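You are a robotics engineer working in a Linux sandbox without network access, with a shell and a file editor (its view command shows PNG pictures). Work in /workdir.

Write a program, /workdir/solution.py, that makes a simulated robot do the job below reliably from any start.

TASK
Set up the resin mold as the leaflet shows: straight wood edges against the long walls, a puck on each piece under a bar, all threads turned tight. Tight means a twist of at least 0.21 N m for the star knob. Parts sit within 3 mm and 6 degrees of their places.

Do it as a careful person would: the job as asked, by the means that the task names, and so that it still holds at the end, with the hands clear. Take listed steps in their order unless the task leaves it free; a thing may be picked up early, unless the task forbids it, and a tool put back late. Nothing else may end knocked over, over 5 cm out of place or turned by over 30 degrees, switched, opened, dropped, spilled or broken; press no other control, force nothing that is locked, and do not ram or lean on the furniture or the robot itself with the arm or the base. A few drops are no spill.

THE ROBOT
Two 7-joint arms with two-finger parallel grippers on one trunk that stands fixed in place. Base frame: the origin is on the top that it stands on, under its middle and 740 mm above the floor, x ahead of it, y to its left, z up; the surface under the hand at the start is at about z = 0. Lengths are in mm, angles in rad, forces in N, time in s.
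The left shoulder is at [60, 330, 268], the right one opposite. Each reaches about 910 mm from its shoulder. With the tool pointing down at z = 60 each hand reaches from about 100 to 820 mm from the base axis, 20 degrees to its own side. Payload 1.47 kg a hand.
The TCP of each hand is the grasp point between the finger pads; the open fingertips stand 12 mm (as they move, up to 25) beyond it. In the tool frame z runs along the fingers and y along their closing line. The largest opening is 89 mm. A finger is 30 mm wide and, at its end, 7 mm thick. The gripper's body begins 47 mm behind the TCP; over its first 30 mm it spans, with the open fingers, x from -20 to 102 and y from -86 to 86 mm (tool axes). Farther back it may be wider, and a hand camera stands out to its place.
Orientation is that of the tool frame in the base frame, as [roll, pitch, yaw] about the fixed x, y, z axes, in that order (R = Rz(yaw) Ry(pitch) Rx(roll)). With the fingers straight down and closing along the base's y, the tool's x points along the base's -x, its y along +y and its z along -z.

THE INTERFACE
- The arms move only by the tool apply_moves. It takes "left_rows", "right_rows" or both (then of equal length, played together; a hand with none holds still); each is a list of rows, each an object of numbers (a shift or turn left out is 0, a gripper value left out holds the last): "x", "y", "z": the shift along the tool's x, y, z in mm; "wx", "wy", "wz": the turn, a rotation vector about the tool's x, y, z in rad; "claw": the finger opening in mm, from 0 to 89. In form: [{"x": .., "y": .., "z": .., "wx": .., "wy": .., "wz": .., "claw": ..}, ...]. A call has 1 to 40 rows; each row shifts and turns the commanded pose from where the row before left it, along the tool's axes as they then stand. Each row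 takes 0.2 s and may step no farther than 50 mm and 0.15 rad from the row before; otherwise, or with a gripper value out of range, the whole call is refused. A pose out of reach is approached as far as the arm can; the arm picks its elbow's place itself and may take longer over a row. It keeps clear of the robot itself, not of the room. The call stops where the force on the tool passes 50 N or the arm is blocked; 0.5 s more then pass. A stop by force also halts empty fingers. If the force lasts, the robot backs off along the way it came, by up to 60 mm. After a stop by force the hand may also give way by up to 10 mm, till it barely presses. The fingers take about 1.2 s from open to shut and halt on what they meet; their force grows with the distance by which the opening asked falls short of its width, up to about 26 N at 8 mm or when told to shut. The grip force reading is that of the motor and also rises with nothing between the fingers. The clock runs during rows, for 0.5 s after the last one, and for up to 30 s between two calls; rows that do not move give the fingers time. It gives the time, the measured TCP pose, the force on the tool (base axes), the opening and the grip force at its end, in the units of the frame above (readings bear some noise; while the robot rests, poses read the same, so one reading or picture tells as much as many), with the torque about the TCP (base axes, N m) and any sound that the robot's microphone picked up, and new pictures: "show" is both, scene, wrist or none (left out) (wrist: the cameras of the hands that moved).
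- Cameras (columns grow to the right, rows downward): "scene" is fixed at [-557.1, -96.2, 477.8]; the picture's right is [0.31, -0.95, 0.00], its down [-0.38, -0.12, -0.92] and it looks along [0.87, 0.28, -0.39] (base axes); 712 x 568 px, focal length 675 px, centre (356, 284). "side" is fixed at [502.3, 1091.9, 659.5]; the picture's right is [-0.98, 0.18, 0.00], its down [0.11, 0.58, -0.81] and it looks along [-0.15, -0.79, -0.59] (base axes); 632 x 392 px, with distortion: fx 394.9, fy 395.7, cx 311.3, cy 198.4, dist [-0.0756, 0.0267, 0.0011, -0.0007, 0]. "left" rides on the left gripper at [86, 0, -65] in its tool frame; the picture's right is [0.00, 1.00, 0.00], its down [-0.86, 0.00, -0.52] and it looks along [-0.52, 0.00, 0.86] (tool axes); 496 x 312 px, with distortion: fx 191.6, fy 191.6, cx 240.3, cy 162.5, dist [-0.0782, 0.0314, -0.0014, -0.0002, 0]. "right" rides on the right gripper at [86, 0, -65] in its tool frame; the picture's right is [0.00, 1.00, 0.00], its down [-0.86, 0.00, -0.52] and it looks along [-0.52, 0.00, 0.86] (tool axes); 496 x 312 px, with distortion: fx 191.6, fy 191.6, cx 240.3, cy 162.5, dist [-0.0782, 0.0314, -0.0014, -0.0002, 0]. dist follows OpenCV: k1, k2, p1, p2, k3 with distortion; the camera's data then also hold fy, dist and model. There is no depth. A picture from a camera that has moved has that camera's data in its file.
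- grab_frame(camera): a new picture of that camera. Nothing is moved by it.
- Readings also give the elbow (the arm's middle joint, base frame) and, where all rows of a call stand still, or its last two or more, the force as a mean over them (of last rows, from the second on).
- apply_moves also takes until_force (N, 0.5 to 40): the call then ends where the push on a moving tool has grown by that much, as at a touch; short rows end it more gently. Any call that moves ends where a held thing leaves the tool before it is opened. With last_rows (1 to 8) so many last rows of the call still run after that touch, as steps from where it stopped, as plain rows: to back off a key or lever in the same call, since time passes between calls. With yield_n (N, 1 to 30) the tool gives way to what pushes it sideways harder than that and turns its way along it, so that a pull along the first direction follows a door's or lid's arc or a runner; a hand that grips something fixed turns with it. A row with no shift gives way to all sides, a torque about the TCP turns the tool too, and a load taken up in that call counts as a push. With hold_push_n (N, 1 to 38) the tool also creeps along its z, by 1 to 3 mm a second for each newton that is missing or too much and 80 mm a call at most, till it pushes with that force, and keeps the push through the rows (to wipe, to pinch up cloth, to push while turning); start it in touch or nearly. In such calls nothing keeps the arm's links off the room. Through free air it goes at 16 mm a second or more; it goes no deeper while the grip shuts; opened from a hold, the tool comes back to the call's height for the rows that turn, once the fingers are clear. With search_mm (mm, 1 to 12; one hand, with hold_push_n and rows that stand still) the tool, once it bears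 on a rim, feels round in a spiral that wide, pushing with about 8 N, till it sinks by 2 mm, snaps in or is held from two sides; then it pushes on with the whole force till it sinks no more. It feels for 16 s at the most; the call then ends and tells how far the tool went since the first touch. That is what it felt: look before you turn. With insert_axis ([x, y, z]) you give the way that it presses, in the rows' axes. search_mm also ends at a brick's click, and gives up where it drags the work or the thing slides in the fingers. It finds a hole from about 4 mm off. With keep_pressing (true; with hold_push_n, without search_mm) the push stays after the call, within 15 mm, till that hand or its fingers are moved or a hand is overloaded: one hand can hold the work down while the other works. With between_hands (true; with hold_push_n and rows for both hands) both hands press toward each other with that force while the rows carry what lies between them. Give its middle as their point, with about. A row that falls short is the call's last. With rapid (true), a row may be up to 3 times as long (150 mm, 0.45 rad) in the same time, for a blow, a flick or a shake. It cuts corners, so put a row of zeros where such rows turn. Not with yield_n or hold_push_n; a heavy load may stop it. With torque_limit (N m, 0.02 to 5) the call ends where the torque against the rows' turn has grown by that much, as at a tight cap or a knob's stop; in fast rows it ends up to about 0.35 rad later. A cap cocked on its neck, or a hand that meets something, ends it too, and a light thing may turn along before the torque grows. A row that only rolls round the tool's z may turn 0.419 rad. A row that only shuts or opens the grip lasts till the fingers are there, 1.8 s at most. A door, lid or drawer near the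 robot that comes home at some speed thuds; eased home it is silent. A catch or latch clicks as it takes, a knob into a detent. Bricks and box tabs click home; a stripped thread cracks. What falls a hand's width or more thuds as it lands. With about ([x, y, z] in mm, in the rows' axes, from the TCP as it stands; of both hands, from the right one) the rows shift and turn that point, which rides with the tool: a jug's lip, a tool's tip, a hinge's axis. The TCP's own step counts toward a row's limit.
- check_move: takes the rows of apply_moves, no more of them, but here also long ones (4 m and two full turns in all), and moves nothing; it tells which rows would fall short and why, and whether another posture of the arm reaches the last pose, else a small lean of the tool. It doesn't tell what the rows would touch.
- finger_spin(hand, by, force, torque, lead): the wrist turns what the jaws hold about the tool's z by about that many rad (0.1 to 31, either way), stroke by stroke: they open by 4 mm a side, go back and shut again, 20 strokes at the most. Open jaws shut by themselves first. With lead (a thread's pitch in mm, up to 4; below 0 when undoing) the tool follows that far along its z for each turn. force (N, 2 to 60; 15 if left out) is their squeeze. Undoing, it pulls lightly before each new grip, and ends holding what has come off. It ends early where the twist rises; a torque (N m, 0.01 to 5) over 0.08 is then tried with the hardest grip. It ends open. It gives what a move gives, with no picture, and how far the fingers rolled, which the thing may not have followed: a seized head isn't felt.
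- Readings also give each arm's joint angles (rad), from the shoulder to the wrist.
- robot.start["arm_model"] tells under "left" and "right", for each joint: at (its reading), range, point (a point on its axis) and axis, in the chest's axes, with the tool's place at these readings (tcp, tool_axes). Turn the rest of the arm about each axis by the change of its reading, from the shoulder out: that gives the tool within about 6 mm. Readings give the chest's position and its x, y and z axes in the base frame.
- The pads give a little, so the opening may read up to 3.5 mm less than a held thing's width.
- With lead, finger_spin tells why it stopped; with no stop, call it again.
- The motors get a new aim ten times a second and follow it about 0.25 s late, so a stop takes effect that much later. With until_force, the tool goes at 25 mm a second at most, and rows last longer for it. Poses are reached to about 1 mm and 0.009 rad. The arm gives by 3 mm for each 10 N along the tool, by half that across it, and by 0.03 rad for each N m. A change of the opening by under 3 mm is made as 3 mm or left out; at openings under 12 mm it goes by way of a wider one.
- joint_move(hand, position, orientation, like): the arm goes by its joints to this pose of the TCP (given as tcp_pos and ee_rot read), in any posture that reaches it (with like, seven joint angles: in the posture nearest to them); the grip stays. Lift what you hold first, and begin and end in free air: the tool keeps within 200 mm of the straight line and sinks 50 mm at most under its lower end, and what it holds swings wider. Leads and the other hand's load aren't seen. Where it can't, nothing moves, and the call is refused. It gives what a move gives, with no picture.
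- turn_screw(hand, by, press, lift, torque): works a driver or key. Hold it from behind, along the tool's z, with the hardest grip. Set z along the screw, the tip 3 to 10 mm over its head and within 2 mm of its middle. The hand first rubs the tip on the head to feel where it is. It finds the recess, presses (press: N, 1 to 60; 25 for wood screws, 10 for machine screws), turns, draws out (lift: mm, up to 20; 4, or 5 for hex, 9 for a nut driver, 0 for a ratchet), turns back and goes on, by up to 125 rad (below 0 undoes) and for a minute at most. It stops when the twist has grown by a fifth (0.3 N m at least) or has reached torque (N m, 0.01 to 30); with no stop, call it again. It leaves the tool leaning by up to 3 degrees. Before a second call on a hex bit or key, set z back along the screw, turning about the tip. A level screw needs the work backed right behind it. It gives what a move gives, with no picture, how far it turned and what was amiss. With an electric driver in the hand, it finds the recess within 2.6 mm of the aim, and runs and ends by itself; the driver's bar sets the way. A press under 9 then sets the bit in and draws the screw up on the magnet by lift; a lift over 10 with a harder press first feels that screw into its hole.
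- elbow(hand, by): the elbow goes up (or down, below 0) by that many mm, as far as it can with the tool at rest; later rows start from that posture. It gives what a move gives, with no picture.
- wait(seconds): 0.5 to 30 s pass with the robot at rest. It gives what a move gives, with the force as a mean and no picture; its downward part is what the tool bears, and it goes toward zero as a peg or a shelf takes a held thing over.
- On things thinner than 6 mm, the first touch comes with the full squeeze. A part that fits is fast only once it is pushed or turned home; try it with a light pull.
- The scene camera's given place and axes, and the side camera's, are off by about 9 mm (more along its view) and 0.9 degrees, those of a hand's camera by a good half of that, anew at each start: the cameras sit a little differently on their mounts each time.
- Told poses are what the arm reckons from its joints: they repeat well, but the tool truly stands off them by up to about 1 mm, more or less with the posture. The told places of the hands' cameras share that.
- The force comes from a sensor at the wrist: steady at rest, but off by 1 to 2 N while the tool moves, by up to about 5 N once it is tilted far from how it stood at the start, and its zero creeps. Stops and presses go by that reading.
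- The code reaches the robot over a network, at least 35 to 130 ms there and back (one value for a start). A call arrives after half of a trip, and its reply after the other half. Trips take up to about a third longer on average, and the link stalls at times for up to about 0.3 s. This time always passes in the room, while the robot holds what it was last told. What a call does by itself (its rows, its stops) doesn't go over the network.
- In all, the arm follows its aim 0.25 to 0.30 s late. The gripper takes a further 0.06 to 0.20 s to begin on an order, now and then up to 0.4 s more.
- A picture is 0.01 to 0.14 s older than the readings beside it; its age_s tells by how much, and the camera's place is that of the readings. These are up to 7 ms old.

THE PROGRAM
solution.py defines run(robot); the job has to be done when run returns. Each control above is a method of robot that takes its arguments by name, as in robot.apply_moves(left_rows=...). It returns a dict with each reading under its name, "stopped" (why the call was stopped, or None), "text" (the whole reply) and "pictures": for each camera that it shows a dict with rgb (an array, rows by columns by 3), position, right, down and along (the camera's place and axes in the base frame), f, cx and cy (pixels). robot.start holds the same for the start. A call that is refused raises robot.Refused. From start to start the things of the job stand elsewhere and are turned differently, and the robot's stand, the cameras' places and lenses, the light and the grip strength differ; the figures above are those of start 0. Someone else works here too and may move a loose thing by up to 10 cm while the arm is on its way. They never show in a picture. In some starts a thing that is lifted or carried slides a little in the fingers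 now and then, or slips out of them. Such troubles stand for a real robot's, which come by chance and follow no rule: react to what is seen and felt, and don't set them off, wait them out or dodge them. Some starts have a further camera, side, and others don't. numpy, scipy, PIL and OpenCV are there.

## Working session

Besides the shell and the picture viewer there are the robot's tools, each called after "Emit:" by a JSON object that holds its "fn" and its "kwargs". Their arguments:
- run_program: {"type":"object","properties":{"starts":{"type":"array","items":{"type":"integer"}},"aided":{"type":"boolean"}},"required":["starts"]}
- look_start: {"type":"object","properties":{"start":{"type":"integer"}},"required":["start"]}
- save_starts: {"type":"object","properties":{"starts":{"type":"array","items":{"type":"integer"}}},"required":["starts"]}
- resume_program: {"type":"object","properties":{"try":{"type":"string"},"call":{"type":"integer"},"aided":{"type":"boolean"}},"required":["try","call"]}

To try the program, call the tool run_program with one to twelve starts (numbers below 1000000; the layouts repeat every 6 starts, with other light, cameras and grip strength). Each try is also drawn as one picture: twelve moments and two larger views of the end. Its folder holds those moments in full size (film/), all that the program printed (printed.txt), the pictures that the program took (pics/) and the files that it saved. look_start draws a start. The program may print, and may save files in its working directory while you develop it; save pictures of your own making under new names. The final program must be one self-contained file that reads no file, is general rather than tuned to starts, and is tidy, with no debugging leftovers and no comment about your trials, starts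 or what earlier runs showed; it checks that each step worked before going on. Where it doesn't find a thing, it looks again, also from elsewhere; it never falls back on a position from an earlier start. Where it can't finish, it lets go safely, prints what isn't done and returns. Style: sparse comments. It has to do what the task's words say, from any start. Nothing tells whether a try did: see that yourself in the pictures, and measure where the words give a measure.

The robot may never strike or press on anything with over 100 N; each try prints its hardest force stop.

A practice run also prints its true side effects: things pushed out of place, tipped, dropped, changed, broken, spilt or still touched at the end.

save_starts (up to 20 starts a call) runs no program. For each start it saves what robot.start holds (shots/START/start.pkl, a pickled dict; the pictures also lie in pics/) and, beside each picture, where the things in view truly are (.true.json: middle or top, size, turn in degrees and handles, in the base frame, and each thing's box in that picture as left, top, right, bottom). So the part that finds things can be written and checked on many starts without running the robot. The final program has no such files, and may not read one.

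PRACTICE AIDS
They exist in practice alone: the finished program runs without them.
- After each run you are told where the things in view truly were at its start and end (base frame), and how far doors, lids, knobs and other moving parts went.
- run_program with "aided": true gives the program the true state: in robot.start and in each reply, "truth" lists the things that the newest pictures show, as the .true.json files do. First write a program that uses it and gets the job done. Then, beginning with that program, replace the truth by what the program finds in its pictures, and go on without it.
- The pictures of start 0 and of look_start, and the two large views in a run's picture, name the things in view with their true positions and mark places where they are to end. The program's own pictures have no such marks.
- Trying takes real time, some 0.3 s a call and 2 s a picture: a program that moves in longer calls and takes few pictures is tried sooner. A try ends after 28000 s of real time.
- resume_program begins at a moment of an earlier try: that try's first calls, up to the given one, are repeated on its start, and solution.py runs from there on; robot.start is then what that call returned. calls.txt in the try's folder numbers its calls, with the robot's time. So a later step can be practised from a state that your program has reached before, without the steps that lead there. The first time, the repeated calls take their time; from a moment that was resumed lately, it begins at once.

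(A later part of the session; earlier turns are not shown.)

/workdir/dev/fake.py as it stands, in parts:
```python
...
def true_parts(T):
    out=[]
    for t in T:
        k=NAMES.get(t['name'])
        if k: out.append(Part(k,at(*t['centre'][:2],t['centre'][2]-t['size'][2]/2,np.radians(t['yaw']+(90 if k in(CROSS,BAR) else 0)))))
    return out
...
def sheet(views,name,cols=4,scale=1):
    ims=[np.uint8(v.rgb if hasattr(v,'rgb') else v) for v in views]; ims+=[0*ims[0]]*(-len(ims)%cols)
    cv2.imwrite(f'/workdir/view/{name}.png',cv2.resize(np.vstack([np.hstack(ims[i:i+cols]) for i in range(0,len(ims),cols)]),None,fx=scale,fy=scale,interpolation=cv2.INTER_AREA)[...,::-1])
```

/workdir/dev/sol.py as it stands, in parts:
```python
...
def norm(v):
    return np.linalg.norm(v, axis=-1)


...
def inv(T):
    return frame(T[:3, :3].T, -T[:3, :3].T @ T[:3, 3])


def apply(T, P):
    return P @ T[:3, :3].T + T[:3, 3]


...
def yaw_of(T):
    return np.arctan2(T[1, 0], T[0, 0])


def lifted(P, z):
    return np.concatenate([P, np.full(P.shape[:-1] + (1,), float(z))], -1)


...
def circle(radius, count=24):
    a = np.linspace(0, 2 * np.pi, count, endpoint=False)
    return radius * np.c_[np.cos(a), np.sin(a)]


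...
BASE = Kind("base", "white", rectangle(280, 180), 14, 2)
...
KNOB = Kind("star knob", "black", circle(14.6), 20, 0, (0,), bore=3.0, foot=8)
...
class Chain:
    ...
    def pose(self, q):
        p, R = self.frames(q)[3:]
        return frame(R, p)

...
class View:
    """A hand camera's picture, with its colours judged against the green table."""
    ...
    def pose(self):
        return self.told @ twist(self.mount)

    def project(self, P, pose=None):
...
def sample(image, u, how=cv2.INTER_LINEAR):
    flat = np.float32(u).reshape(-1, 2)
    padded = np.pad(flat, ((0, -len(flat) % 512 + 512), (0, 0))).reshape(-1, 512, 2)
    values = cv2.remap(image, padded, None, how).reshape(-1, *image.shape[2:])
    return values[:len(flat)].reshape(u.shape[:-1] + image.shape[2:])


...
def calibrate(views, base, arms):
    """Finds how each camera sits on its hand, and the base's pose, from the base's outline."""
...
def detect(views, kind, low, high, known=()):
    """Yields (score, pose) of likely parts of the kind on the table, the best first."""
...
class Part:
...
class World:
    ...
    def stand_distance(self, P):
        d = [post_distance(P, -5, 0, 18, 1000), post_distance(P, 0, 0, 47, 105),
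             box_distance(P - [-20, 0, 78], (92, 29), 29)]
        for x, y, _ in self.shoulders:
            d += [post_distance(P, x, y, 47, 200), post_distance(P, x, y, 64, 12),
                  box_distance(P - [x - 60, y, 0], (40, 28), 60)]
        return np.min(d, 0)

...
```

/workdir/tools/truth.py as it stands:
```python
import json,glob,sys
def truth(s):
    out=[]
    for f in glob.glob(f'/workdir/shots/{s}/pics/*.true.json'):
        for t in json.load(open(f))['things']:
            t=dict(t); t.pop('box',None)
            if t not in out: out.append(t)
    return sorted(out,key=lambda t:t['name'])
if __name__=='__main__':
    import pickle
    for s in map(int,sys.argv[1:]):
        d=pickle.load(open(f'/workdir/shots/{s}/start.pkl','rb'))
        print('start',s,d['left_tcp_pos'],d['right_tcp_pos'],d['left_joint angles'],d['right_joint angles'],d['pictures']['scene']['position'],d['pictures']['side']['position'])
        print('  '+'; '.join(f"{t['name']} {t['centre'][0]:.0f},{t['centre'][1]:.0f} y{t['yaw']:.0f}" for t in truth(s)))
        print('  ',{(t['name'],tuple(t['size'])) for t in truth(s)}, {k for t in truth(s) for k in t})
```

Emit:
{"fn": "run_program", "kwargs": {"starts": [12,33,9,10,32,49]}}

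```text
start 12: the program ran to its end; ended at 38 s after 29 calls; force stops 0; side effects: none; picture: runs/010_start12/film.png
truly, at the start (base frame, mm): mold base middle [388.0, 201.0, 40.0], turned -129.0 degrees; long wall middle [524.0, 534.0, 20.0], turned -112.0 degrees; long wall middle [573.0, 452.0, 20.0], turned -135.0 degrees; cross wall middle [576.0, 360.0, 20.0], turned -60.0 degrees; cross wall middle [615.0, 318.0, 20.0], turned -57.0 degrees; cross wall middle [772.0, 396.0, 20.0], turned -14.0 degrees; walnut piece middle [139.0, 281.0, 12.0], turned -133.0 degrees; red puck middle [289.0, -127.0, 8.0], turned -123.0 degrees; walnut piece middle [80.0, 147.0, 12.0], turned -121.0 degrees; red puck middle [46.0, -141.0, 8.0], turned -111.0 degrees; maple piece middle [186.0, 60.0, 12.0], turned -142.0 degrees; red puck middle [228.0, -180.0, 8.0], turned -121.0 degrees; maple piece middle [89.0, -43.0, 12.0], turned -138.0 degrees; red puck middle [306.0, -202.0, 8.0], turned -142.0 degrees; clamp bar middle [237.0, -8.0, 5.0], turned -51.0 degrees; clamp bar middle [273.0, -42.0, 5.0], turned -45.0 degrees
truly, at the end (base frame, mm): mold base middle [388.0, 201.0, 40.0], turned -129.0 degrees; long wall middle [524.0, 534.0, 20.0], turned -112.0 degrees; long wall middle [573.0, 452.0, 20.0], turned -135.0 degrees; cross wall middle [576.0, 360.0, 20.0], turned -60.0 degrees; cross wall middle [615.0, 318.0, 20.0], turned -57.0 degrees; cross wall middle [772.0, 396.0, 20.0], turned -14.0 degrees; walnut piece middle [139.0, 281.0, 12.0], turned -133.0 degrees; red puck middle [289.0, -127.0, 8.0], turned -123.0 degrees; walnut piece middle [80.0, 147.0, 12.0], turned -121.0 degrees; red puck middle [46.0, -141.0,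 8.0], turned -111.0 degrees; maple piece middle [186.0, 60.0, 12.0], turned -142.0 degrees; red puck middle [228.0, -180.0, 8.0], turned -121.0 degrees; maple piece middle [89.0, -43.0, 12.0], turned -138.0 degrees; red puck middle [306.0, -202.0, 8.0], turned -142.0 degrees; clamp bar middle [237.0, -8.0, 5.0], turned -51.0 degrees; clamp bar middle [273.0, -42.0, 5.0], turned -45.0 degrees

start 33: the program ran to its end; ended at 35 s after 27 calls; force stops 0; side effects: none; picture: runs/010_start33/film.png
truly, at the start (base frame, mm): mold base middle [440.0, -156.0, 40.0], turned -40.0 degrees; long wall middle [119.0, -5.0, 20.0], turned -50.0 degrees; long wall middle [159.0, 48.0, 20.0], turned -49.0 degrees; cross wall middle [271.0, 5.0, 20.0], turned 45.0 degrees; cross wall middle [267.0, 59.0, 20.0], turned 42.0 degrees; cross wall middle [159.0, 116.0, 20.0], turned 50.0 degrees; walnut piece middle [432.0, -466.0, 12.0], turned -46.0 degrees; red puck middle [804.0, -346.0, 8.0], turned -61.0 degrees; walnut piece middle [616.0, -542.0, 12.0], turned -7.0 degrees; red puck middle [785.0, -500.0, 8.0], turned -17.0 degrees; maple piece middle [563.0, -375.0, 12.0], turned -45.0 degrees; red puck middle [730.0, -431.0, 8.0], turned -10.0 degrees; maple piece middle [664.0, -462.0, 12.0], turned -49.0 degrees; red puck middle [868.0, -420.0, 8.0], turned -33.0 degrees; clamp bar middle [647.0, -344.0, 5.0], turned 35.0 degrees; clamp bar middle [691.0, -285.0, 5.0], turned 48.0 degrees
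truly, at the end (base frame, mm): mold base middle [440.0, -156.0, 40.0], turned -40.0 degrees; long wall middle [119.0, -5.0, 20.0], turned -50.0 degrees; long wall middle [159.0, 48.0, 20.0], turned -49.0 degrees; cross wall middle [271.0, 5.0, 20.0], turned 45.0 degrees; cross wall middle [267.0, 59.0, 20.0], turned 42.0 degrees; cross wall middle [159.0, 116.0, 20.0], turned 50.0 degrees; walnut piece middle [432.0, -466.0, 12.0], turned -46.0 degrees; red puck middle [804.0, -346.0, 8.0], turned -61.0 degrees; walnut piece middle [616.0, -542.0, 12.0], turned -7.0 degrees; red puck middle [785.0, -500.0, 8.0], turned -17.0 degrees; maple piece middle [563.0, -375.0, 12.0], turned -45.0 degrees; red puck middle [730.0, -431.0, 8.0], turned -10.0 degrees; maple piece middle [664.0, -462.0, 12.0], turned -49.0 degrees; red puck middle [868.0, -420.0, 8.0], turned -33.0 degrees; clamp bar middle [647.0, -344.0, 5.0], turned 35.0 degrees; clamp bar middle [691.0, -285.0, 5.0], turned 48.0 degrees

start 9: the program ran to its end; ended at 37 s after 28 calls; force stops 0; side effects: none; picture: runs/010_start9/film.png
truly, at the start (base frame, mm): mold base middle [440.0, -156.0, 40.0], turned -40.0 degrees; long wall middle [119.0, -5.0, 20.0], turned -50.0 degrees; long wall middle [159.0, 48.0, 20.0], turned -49.0 degrees; cross wall middle [271.0, 5.0, 20.0], turned 45.0 degrees; cross wall middle [267.0, 59.0, 20.0], turned 42.0 degrees; cross wall middle [159.0, 116.0, 20.0], turned 50.0 degrees; walnut piece middle [432.0, -466.0, 12.0], turned -46.0 degrees; red puck middle [804.0, -346.0, 8.0], turned -61.0 degrees; walnut piece middle [616.0, -542.0, 12.0], turned -7.0 degrees; red puck middle [785.0, -500.0, 8.0], turned -17.0 degrees; maple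 piece middle [563.0, -375.0, 12.0], turned -45.0 degrees; red puck middle [730.0, -431.0, 8.0], turned -10.0 degrees; maple piece middle [664.0, -462.0, 12.0], turned -49.0 degrees; red puck middle [868.0, -420.0, 8.0], turned -33.0 degrees; clamp bar middle [647.0, -344.0, 5.0], turned 35.0 degrees; clamp bar middle [691.0, -285.0, 5.0], turned 48.0 degrees
truly, at the end (base frame, mm): mold base middle [440.0, -156.0, 40.0], turned -40.0 degrees; long wall middle [119.0, -5.0, 20.0], turned -50.0 degrees; long wall middle [159.0, 48.0, 20.0], turned -49.0 degrees; cross wall middle [271.0, 5.0, 20.0], turned 45.0 degrees; cross wall middle [267.0, 59.0, 20.0], turned 42.0 degrees; cross wall middle [159.0, 116.0, 20.0], turned 50.0 degrees; walnut piece middle [432.0, -466.0, 12.0], turned -46.0 degrees; red puck middle [804.0, -346.0, 8.0], turned -61.0 degrees; walnut piece middle [616.0, -542.0, 12.0], turned -7.0 degrees; red puck middle [785.0, -500.0, 8.0], turned -17.0 degrees; maple piece middle [563.0, -375.0, 12.0], turned -45.0 degrees; red puck middle [730.0, -431.0, 8.0], turned -10.0 degrees; maple piece middle [664.0, -462.0, 12.0], turned -49.0 degrees; red puck middle [868.0, -420.0, 8.0], turned -33.0 degrees; clamp bar middle [647.0, -344.0, 5.0], turned 35.0 degrees; clamp bar middle [691.0, -285.0, 5.0], turned 48.0 degrees

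start 10: the program ran to its end; ended at 37 s after 28 calls; force stops 0; side effects: none; picture: runs/010_start10/film.png
truly, at the start (base frame, mm): mold base middle [374.0, 197.0, 40.0], turned -134.0 degrees; long wall middle [498.0, 518.0, 20.0], turned -154.0 degrees; long wall middle [590.0, 477.0, 20.0], turned -133.0 degrees; cross wall middle [556.0, 374.0, 20.0], turned -43.0 degrees; cross wall middle [655.0, 332.0, 20.0], turned -60.0 degrees; cross wall middle [744.0, 455.0, 20.0], turned -61.0 degrees; walnut piece middle [143.0, 178.0, 12.0], turned -155.0 degrees; red puck middle [203.0, -180.0, 8.0], turned -119.0 degrees; walnut piece middle [24.0, 116.0, 12.0], turned -137.0 degrees; red puck middle [26.0, -94.0, 8.0], turned -157.0 degrees; maple piece middle [213.0, 59.0, 12.0], turned -134.0 degrees; red puck middle [324.0, -125.0, 8.0], turned -111.0 degrees; maple piece middle [101.0, -29.0, 12.0], turned -133.0 degrees; red puck middle [77.0, -146.0, 8.0], turned -106.0 degrees; clamp bar middle [229.0, -12.0, 5.0], turned -36.0 degrees; clamp bar middle [280.0, -64.0, 5.0], turned -44.0 degrees
truly, at the end (base frame, mm): mold base middle [374.0, 197.0, 40.0], turned -134.0 degrees; long wall middle [498.0, 518.0, 20.0], turned -154.0 degrees; long wall middle [590.0, 477.0, 20.0], turned -133.0 degrees; cross wall middle [556.0, 374.0, 20.0], turned -43.0 degrees; cross wall middle [655.0, 332.0, 20.0], turned -60.0 degrees; cross wall middle [744.0, 455.0, 20.0], turned -61.0 degrees; walnut piece middle [143.0, 178.0, 12.0], turned -155.0 degrees; red puck middle [203.0, -180.0, 8.0], turned -119.0 degrees; walnut piece middle [24.0, 116.0, 12.0], turned -137.0 degrees; red puck middle [26.0, -94.0, 8.0], turned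 -157.0 degrees; maple piece middle [213.0, 59.0, 12.0], turned -134.0 degrees; red puck middle [324.0, -125.0, 8.0], turned -111.0 degrees; maple piece middle [101.0, -29.0, 12.0], turned -133.0 degrees; red puck middle [77.0, -146.0, 8.0], turned -106.0 degrees; clamp bar middle [229.0, -12.0, 5.0], turned -36.0 degrees; clamp bar middle [280.0, -64.0, 5.0], turned -44.0 degrees

start 32: the program ran to its end; ended at 38 s after 27 calls; force stops 0; side effects: none; picture: runs/010_start32/film.png
truly, at the start (base frame, mm): mold base middle [371.0, 217.0, 40.0], turned -137.0 degrees; long wall middle [525.0, 508.0, 20.0], turned -150.0 degrees; long wall middle [598.0, 484.0, 20.0], turned -134.0 degrees; cross wall middle [554.0, 381.0, 20.0], turned -46.0 degrees; cross wall middle [629.0, 331.0, 20.0], turned -54.0 degrees; cross wall middle [706.0, 505.0, 20.0], turned -49.0 degrees; walnut piece middle [137.0, 189.0, 12.0], turned -133.0 degrees; red puck middle [297.0, -109.0, 8.0], turned -169.0 degrees; walnut piece middle [33.0, 186.0, 12.0], turned -120.0 degrees; red puck middle [106.0, -127.0, 8.0], turned -166.0 degrees; maple piece middle [187.0, 61.0, 12.0], turned -134.0 degrees; red puck middle [272.0, -153.0, 8.0], turned -133.0 degrees; maple piece middle [83.0, -69.0, 12.0], turned -132.0 degrees; red puck middle [189.0, -144.0, 8.0], turned -160.0 degrees; clamp bar middle [247.0, -8.0, 5.0], turned -47.0 degrees; clamp bar middle [273.0, -42.0, 5.0], turned -45.0 degrees
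truly, at the end (base frame, mm): mold base middle [371.0, 217.0, 40.0], turned -137.0 degrees; long wall middle [525.0, 508.0, 20.0], turned -150.0 degrees; long wall middle [598.0, 484.0, 20.0], turned -134.0 degrees; cross wall middle [554.0, 381.0, 20.0], turned -46.0 degrees; cross wall middle [629.0, 331.0, 20.0], turned -54.0 degrees; cross wall middle [706.0, 505.0, 20.0], turned -49.0 degrees; walnut piece middle [137.0, 189.0, 12.0], turned -133.0 degrees; red puck middle [297.0, -109.0, 8.0], turned -169.0 degrees; walnut piece middle [33.0, 186.0, 12.0], turned -120.0 degrees; red puck middle [106.0, -127.0, 8.0], turned -166.0 degrees; maple piece middle [187.0, 61.0, 12.0], turned -134.0 degrees; red puck middle [272.0, -153.0, 8.0], turned -133.0 degrees; maple piece middle [83.0, -69.0, 12.0], turned -132.0 degrees; red puck middle [189.0, -144.0, 8.0], turned -160.0 degrees; clamp bar middle [247.0, -8.0, 5.0], turned -47.0 degrees; clamp bar middle [273.0, -42.0, 5.0], turned -45.0 degrees

start 49: the program ran to its end; ended at 38 s after 28 calls; force stops 0; side effects: none; picture: runs/010_start49/film.png
truly, at the start (base frame, mm): mold base middle [384.0, 144.0, 40.0], turned -139.0 degrees; long wall middle [470.0, 461.0, 20.0], turned -103.0 degrees; long wall middle [576.0, 396.0, 20.0], turned -131.0 degrees; cross wall middle [567.0, 288.0, 20.0], turned -31.0 degrees; cross wall middle [611.0, 233.0, 20.0], turned -38.0 degrees; cross wall middle [765.0, 348.0, 20.0], turned -21.0 degrees; walnut piece middle [92.0, 153.0, 12.0], turned -150.0 degrees; red puck middle [253.0, -223.0, 8.0], turned -141.0 degrees; walnut piece middle [143.0, 53.0, 12.0], turned -167.0 degrees; red puck middle [114.0, -189.0, 8.0],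 turned -150.0 degrees; maple piece middle [200.0, -10.0, 12.0], turned -134.0 degrees; red puck middle [328.0, -230.0, 8.0], turned -121.0 degrees; maple piece middle [69.0, -112.0, 12.0], turned -131.0 degrees; red puck middle [136.0, -280.0, 8.0], turned -151.0 degrees; clamp bar middle [227.0, -69.0, 5.0], turned -45.0 degrees; clamp bar middle [262.0, -118.0, 5.0], turned -47.0 degrees
truly, at the end (base frame, mm): mold base middle [384.0, 144.0, 40.0], turned -139.0 degrees; long wall middle [470.0, 461.0, 20.0], turned -103.0 degrees; long wall middle [576.0, 396.0, 20.0], turned -131.0 degrees; cross wall middle [567.0, 288.0, 20.0], turned -31.0 degrees; cross wall middle [611.0, 233.0, 20.0], turned -38.0 degrees; cross wall middle [765.0, 348.0, 20.0], turned -21.0 degrees; walnut piece middle [92.0, 153.0, 12.0], turned -150.0 degrees; red puck middle [253.0, -223.0, 8.0], turned -141.0 degrees; walnut piece middle [143.0, 53.0, 12.0], turned -167.0 degrees; red puck middle [114.0, -189.0, 8.0], turned -150.0 degrees; maple piece middle [200.0, -10.0, 12.0], turned -134.0 degrees; red puck middle [328.0, -230.0, 8.0], turned -121.0 degrees; maple piece middle [69.0, -112.0, 12.0], turned -131.0 degrees; red puck middle [136.0, -280.0, 8.0], turned -151.0 degrees; clamp bar middle [227.0, -69.0, 5.0], turned -45.0 degrees; clamp bar middle [262.0, -118.0, 5.0], turned -47.0 degrees
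```

```bash
cd /workdir/dev; cat > data.py <<'E'
from fake import *
class A:
    def __init__(s,n): s.name=n; s.mount=np.zeros(6); s.green=np.array([115.,140,112]); s.opening=89
def load(run):
    arms={h:A(h) for h in ('left','right')}; V=[]
    for h,p,w,t,tr in pickle.load(open(f'/workdir/runs/{run}/pics.pkl','rb')):
        arms[h].opening=w; V.append(View(p,arms[h])); V[-1].t=t; V[-1].green=arms[h].green
    return V,list(arms.values())
RUNS=['010_start%d'%s for s in (12,33,9,10,32,49)]
def lay(run): return true_parts(truth(int(run.split('start')[1])%6))
np.set_printoptions(precision=3,suppress=True,linewidth=170)
E
cat > t2.py <<'E'
from data import *
import time
S=[]
for run in RUNS:
    V,arms=load(run); t=time.time()
    d=list(itertools.islice(detect(V,BASE,(0,-700),(900,700)),2)); T=[p for p in lay(run) if p.kind is BASE][0].pose
    B,sp,n=calibrate(V,d[0][1],arms)
    print(run,[round(s,2) for s,_ in d],(inv(T)@d[0][1])[:2,3],(inv(T)@B)[:2,3],round(np.degrees(yaw_of(inv(T)@B)),2),n,sp[:9],round(time.time()-t,1)); print('    ',arms[0].mount,arms[1].mount)
    S+=[V[2],V[5],V[6],V[9]]
sheet(S,'a')
E
python t2.py; tail -5 ../runs/010_start12/trace.txt | cut -c1-260
```

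```text
010_start12 [1.82, 0.97] [ 2.665 -1.702] [-0.757 -0.904] -179.45 1574 [0.136 0.135 0.001 1.071 1.063 0.46  0.002 0.002 0.001] 0.3
     [ 0.355  3.983  4.148  0.006 -0.    -0.012] [-1.002  0.107 -4.851 -0.003 -0.008  0.003]
010_start33 [1.74, 0.88] [-0.643  0.766] [0.42  0.003] 179.74 1648 [0.172 0.13  0.001 0.488 0.704 0.288 0.001 0.001 0.001] 0.3
     [-0.361  4.089 -2.882  0.003 -0.003  0.006] [ 3.081 -3.713 -0.248  0.001  0.005 -0.005]
010_start9 [1.65, 0.88] [-0.643  0.766] [-1.389  0.285] 179.78 1686 [0.158 0.148 0.001 0.401 0.535 0.216 0.001 0.001 0.001] 0.4
     [-2.922  3.681 -3.242 -0.003 -0.004  0.009] [ 9.502  0.248  1.47   0.     0.003 -0.006]
010_start10 [1.84, 1.02] [-2.853 -1.365] [0.124 0.286] 179.73 1668 [0.119 0.102 0.001 0.529 1.263 0.48  0.003 0.001 0.001] 0.4
     [-0.719 -2.134 -5.688 -0.001  0.002 -0.001] [-5.268  0.315 -1.45   0.005 -0.005  0.01 ]
010_start32 [1.78, 0.9] [2.095 0.781] [-0.066 -0.408] 179.44 1752 [0.117 0.105 0.001 0.626 1.251 0.486 0.003 0.001 0.001] 0.4
     [ 7.303  2.326 -8.196  0.003 -0.003  0.002] [ 2.075  5.006 -0.816 -0.004  0.001 -0.001]
010_start49 [1.68, 0.89] [5.643 0.395] [1.343 0.27 ] -179.94 1674 [0.134 0.1   0.001 0.64  1.134 0.453 0.003 0.001 0.001] 0.3
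     [-4.231  4.604  7.624 -0.002  0.003  0.004] [-5.965  1.637 -8.007 -0.     0.003 -0.006]
25 t=33.9 wait  {'seconds': 0.5} real=0.6
26 t=33.9 grab_frame left {} real=0.4
27 t=36.5 joint_move right {} real=1.4 p=[330.1, -169.6, 379.7] F=[0.0, 0.1, 0.3] T=[-0.01, 0.0, 0.01] w=88.9 g=0.1 q=[-0.01, -0.59, 0.37, 2.09, 0.2, 1.6, 2.4] like=[0.03, -0.58, 0.34, 2.09, 0.18, 1.6, 2.42]
28 t=37.5 wait  {'seconds': 0.5} real=0.7
29 t=37.5 grab_frame right {} real=0.4
```

View /workdir/view/a.png

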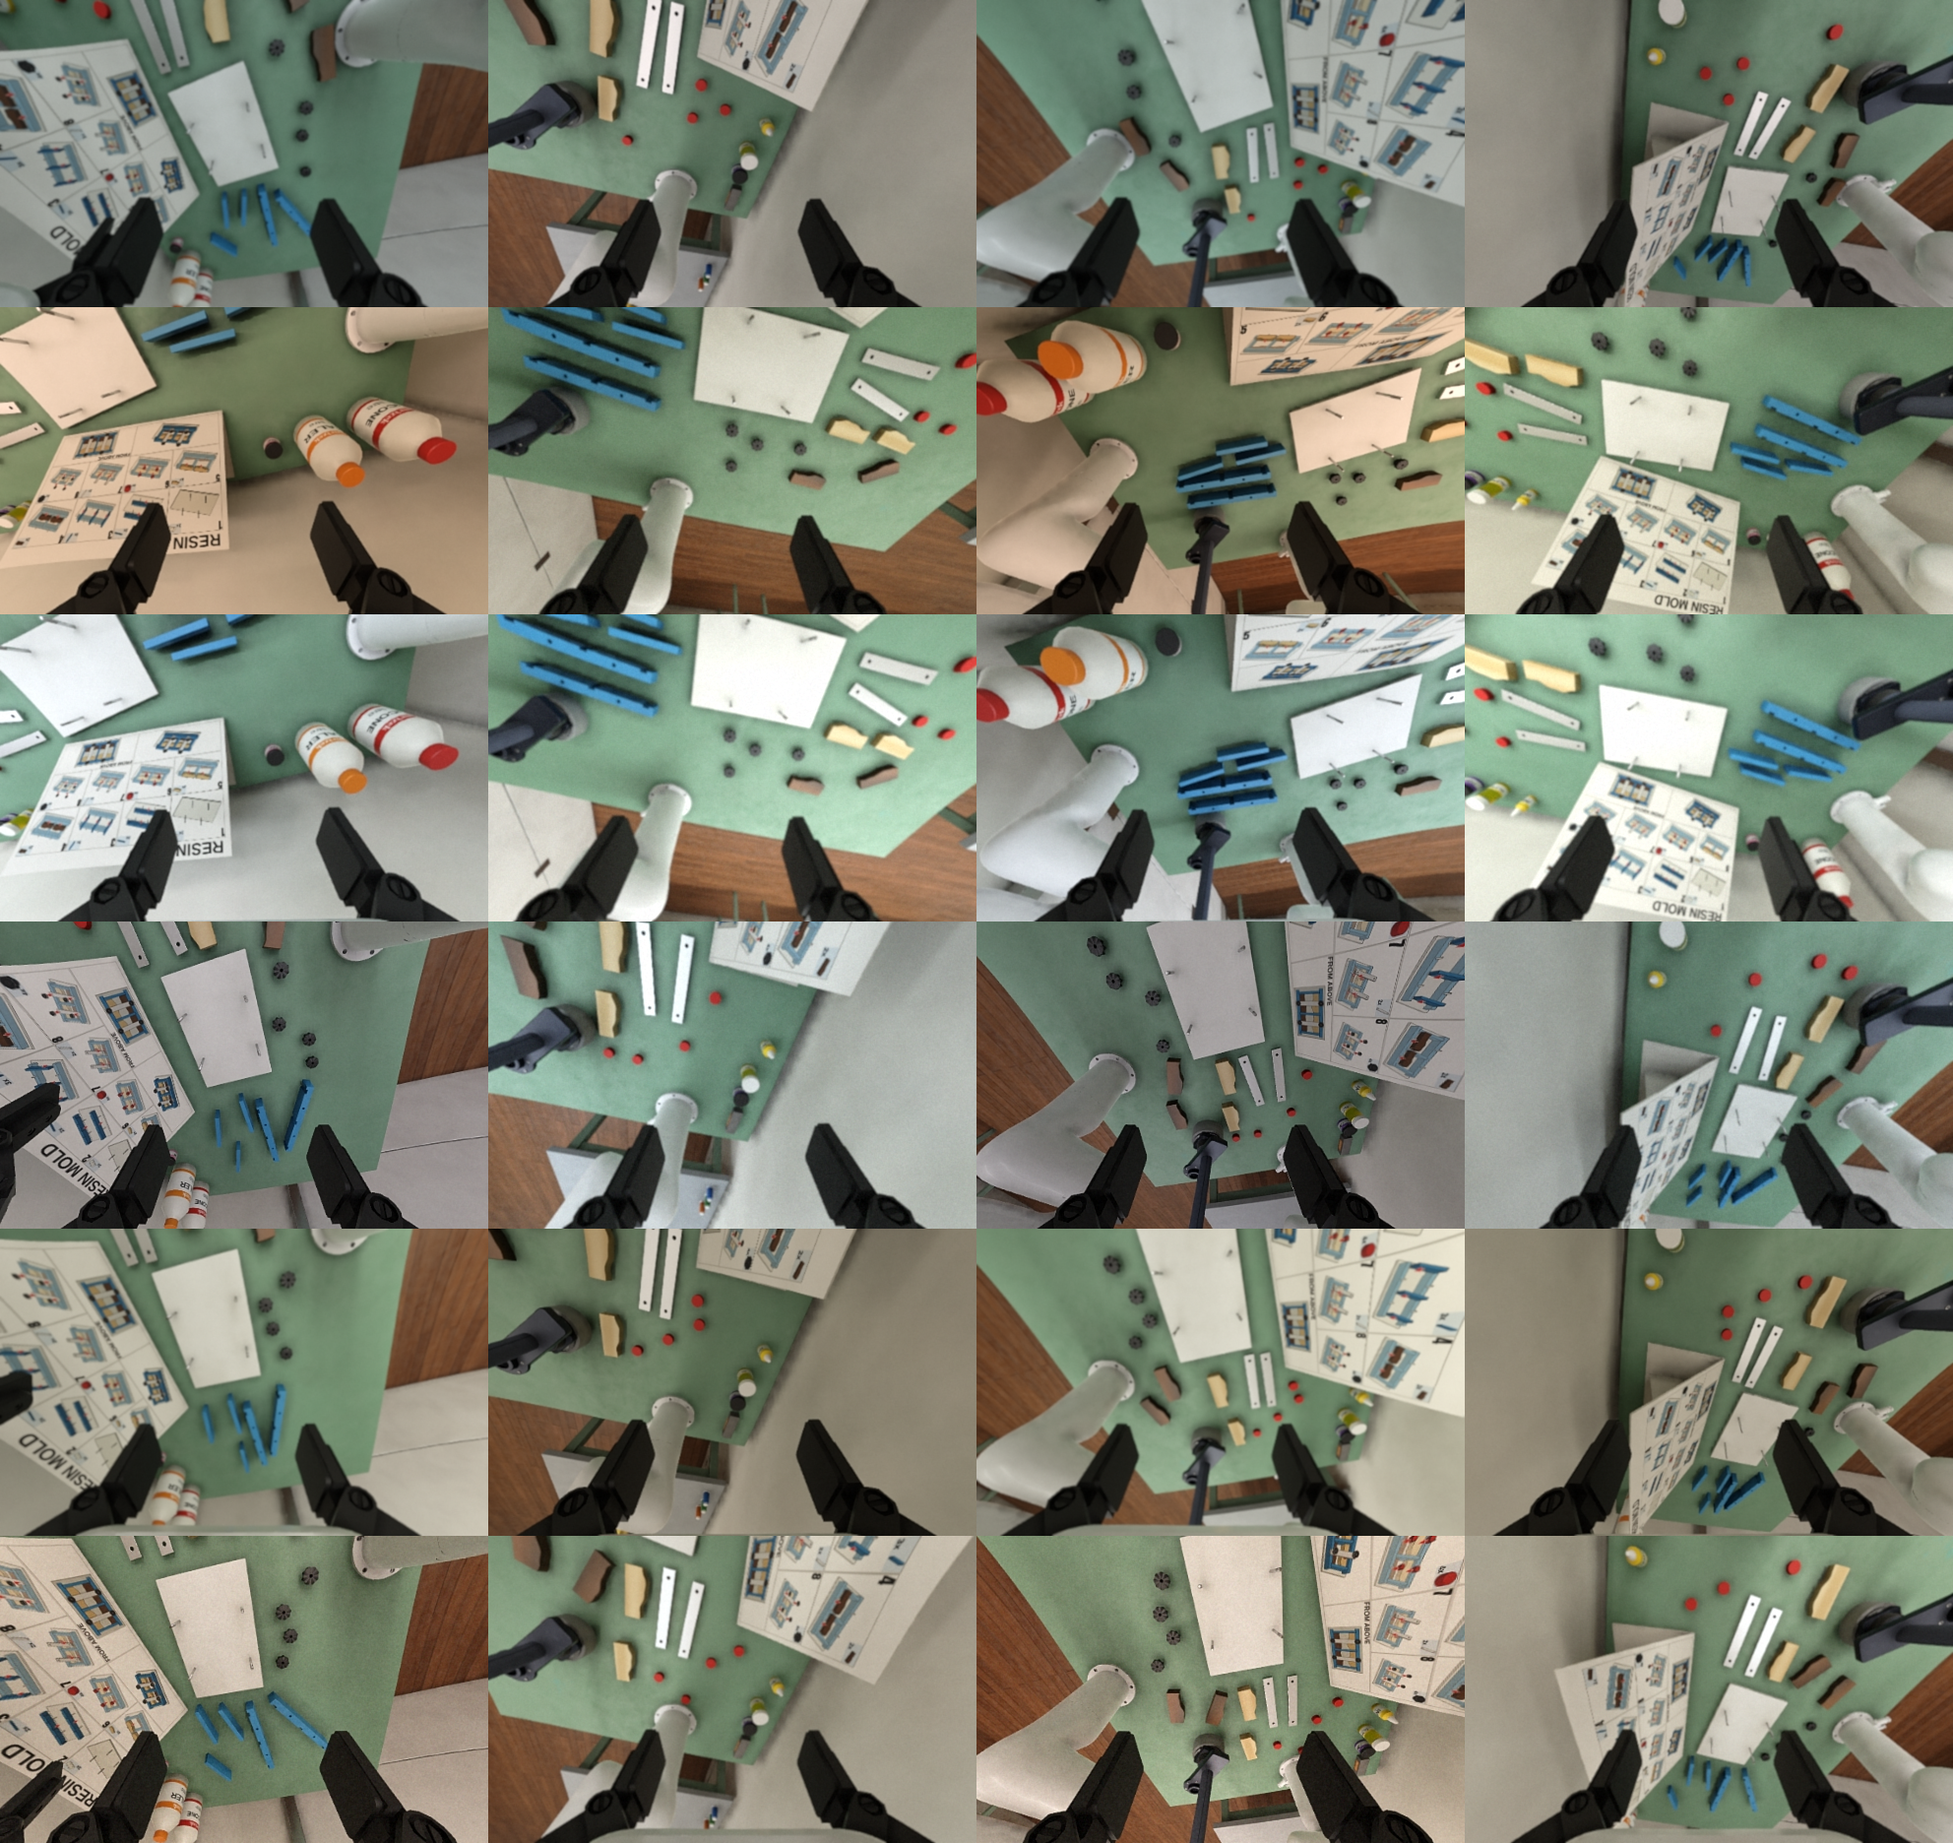

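```bash
cd /workdir/dev; cat > t3.py <<'E'
from data import *
import collections
D=collections.defaultdict(list)
for run in RUNS:
    V,arms=load(run); d=next(detect(V,BASE,(0,-700),(900,700))); B,sp,n=calibrate(V,d[1],arms); P=lay(run)
    for s,T in itertools.islice(detect(V,KNOB,B[:2,3]-300,B[:2,3]+300,[(p.kind,p.pose) for p in P]),6):
        print(round(s,2),end=' ')
        if s>1.3: P.append(Part(KNOB,T))
    print()
    W=World([np.array([60,330,268.]),np.array([60,-330,268.])])
    for v in V:
        logs=np.log((cv2.GaussianBlur(v.rgb,(0,0),.6)+6)/v.green); eye=v.pose[:3,3]
        def add(name,X):
            if norm(X.mean(0)-eye)>560: return
            t=np.linspace(.05,.9,30)[:,None,None]; ok=W.stand_distance(X+t*(eye-X)).min(0)>8
            u=v.project(X); ok&=sample(v.clear,u,cv2.INTER_NEAREST)>0; L=sample(logs,u)[ok]
            if len(L)>3: L=np.median(L,0); D[name].append([L[0]-L[1],L[2]-L[1],L[1]])
        for p in P:
            k=p.kind; add(k.name+' top',apply(p.pose,lifted(k.points-k.normals*(5 if k is not BASE else 20),k.height)))
            e=apply(inv(p.pose),eye); f=((e[:2]-k.points)*k.normals).sum(1)>.45*e[2]
            if f.any() and k.height>15: add(k.name+' side',apply(p.pose,lifted(k.points[f],k.height*.55)))
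            f=((e[:2]-k.points)*k.normals).sum(1)>0
            if f.any(): add('ring',apply(p.pose,lifted(k.points[f]+k.normals[f]*6,0)))
for n in sorted(D):
    a=np.array(D[n]); print(f'{n:20s}{len(a):4d}',*[np.percentile(a[:,k],[2,10,50,90,98]).round(2) for k in range(3)])
im=np.full((900,1500,3),255,np.uint8); cols=[(0,0,0),(255,0,0),(0,160,0),(0,0,255),(200,120,0),(0,200,200),(200,0,200),(120,120,120),(100,50,0),(255,150,150),(150,200,0),(0,80,120),(120,0,200),(255,220,0),(90,200,140),(0,0,90)]
for i,n in enumerate(sorted(D)):
    if 'wall' in n or 'puck' in n: continue
    cv2.putText(im,n,(5,15+i*15),0,.45,cols[i%16],1)
    for r,b,l in D[n]: cv2.circle(im,(int(200+r*600),int(450-b*700)),2,cols[i%16],-1); cv2.circle(im,(int(950+r*600),int(300-l*300)),2,cols[i%16],-1)
for x in np.arange(0,.9,.2):
    for o in (200,950): cv2.line(im,(int(o+x*600),0),(int(o+x*600),900),(210,210,210))
for y in np.arange(-.6,.61,.2): cv2.line(im,(150,int(450-y*700)),(750,int(450-y*700)),(210,210,210))
for y in np.arange(-2,1,.5): cv2.line(im,(900,int(300-y*300)),(1500,int(300-y*300)),(210,210,210))
cv2.imwrite('/workdir/view/a.png',im)
E
python t3.py
```

```text
1.42 1.31 1.19 1.18 
1.44 1.41 1.34 1.19 
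1.38 1.34 1.18 1.16 
1.61 1.59 1.56 1.56 
1.5 1.44 1.41 1.3 
1.65 1.64 1.64 1.49 
base top              40 [0.18 0.2  0.21 0.23 0.24] [0.13 0.13 0.15 0.16 0.17] [0.31 0.36 0.44 0.51 0.52]
clamp bar top         74 [0.16 0.17 0.21 0.23 0.24] [0.11 0.12 0.16 0.2  0.22] [0.1  0.23 0.5  0.62 0.66]
cross wall side       47 [-0.7  -0.65 -0.56 -0.49 -0.47] [0.39 0.4  0.45 0.54 0.58] [-1.52 -0.84 -0.47 -0.31 -0.27]
cross wall top        80 [-0.49 -0.48 -0.43 -0.25 -0.2 ] [0.37 0.4  0.44 0.46 0.47] [-0.18 -0.11 -0.02  0.12  0.15]
long wall side        31 [-0.67 -0.63 -0.59 -0.54 -0.47] [0.41 0.44 0.5  0.57 0.59] [-1.41 -1.29 -0.57 -0.35 -0.32]
long wall top         43 [-0.51 -0.47 -0.42 -0.27 -0.23] [0.39 0.41 0.44 0.46 0.47] [-0.19 -0.16 -0.08  0.05  0.1 ]
maple piece side      49 [0.28 0.29 0.32 0.36 0.36] [-0.41 -0.38 -0.32 -0.23 -0.16] [-0.85 -0.8  -0.65 -0.39 -0.22]
maple piece top       54 [0.28 0.29 0.31 0.34 0.35] [-0.13 -0.12 -0.09 -0.06 -0.05] [0.14 0.21 0.26 0.34 0.39]
puck side             22 [0.75 0.81 1.03 1.58 1.67] [-0.15 -0.13 -0.05  0.    0.03] [-2.07 -1.78 -1.35 -1.12 -1.01]
puck top              69 [0.88 1.04 1.25 1.44 1.5 ] [-0.    0.01  0.07  0.1   0.11] [-1.07 -0.98 -0.86 -0.58 -0.46]
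ring                 475 [-0.22 -0.09 -0.    0.03  0.06] [-0.06 -0.04  0.    0.04  0.27] [-1.11 -0.71 -0.25 -0.07 -0.  ]
star knob side        27 [-0.06 -0.04  0.    0.04  0.08] [-0.16 -0.08 -0.02  0.    0.06] [-1.59 -1.54 -1.18 -0.78 -0.63]
star knob top        101 [0.15 0.16 0.2  0.24 0.25] [0.09 0.1  0.14 0.17 0.17] [-1.34 -1.25 -0.7  -0.57 -0.54]
walnut piece side     25 [0.32 0.34 0.38 0.43 0.48] [-0.33 -0.29 -0.21 -0.14 -0.09] [-1.85 -1.69 -1.48 -1.31 -1.07]
walnut piece top      34 [0.26 0.31 0.39 0.45 0.5 ] [-0.16 -0.09  0.01  0.06  0.07] [-0.61 -0.57 -0.25 -0.16 -0.1 ]
```

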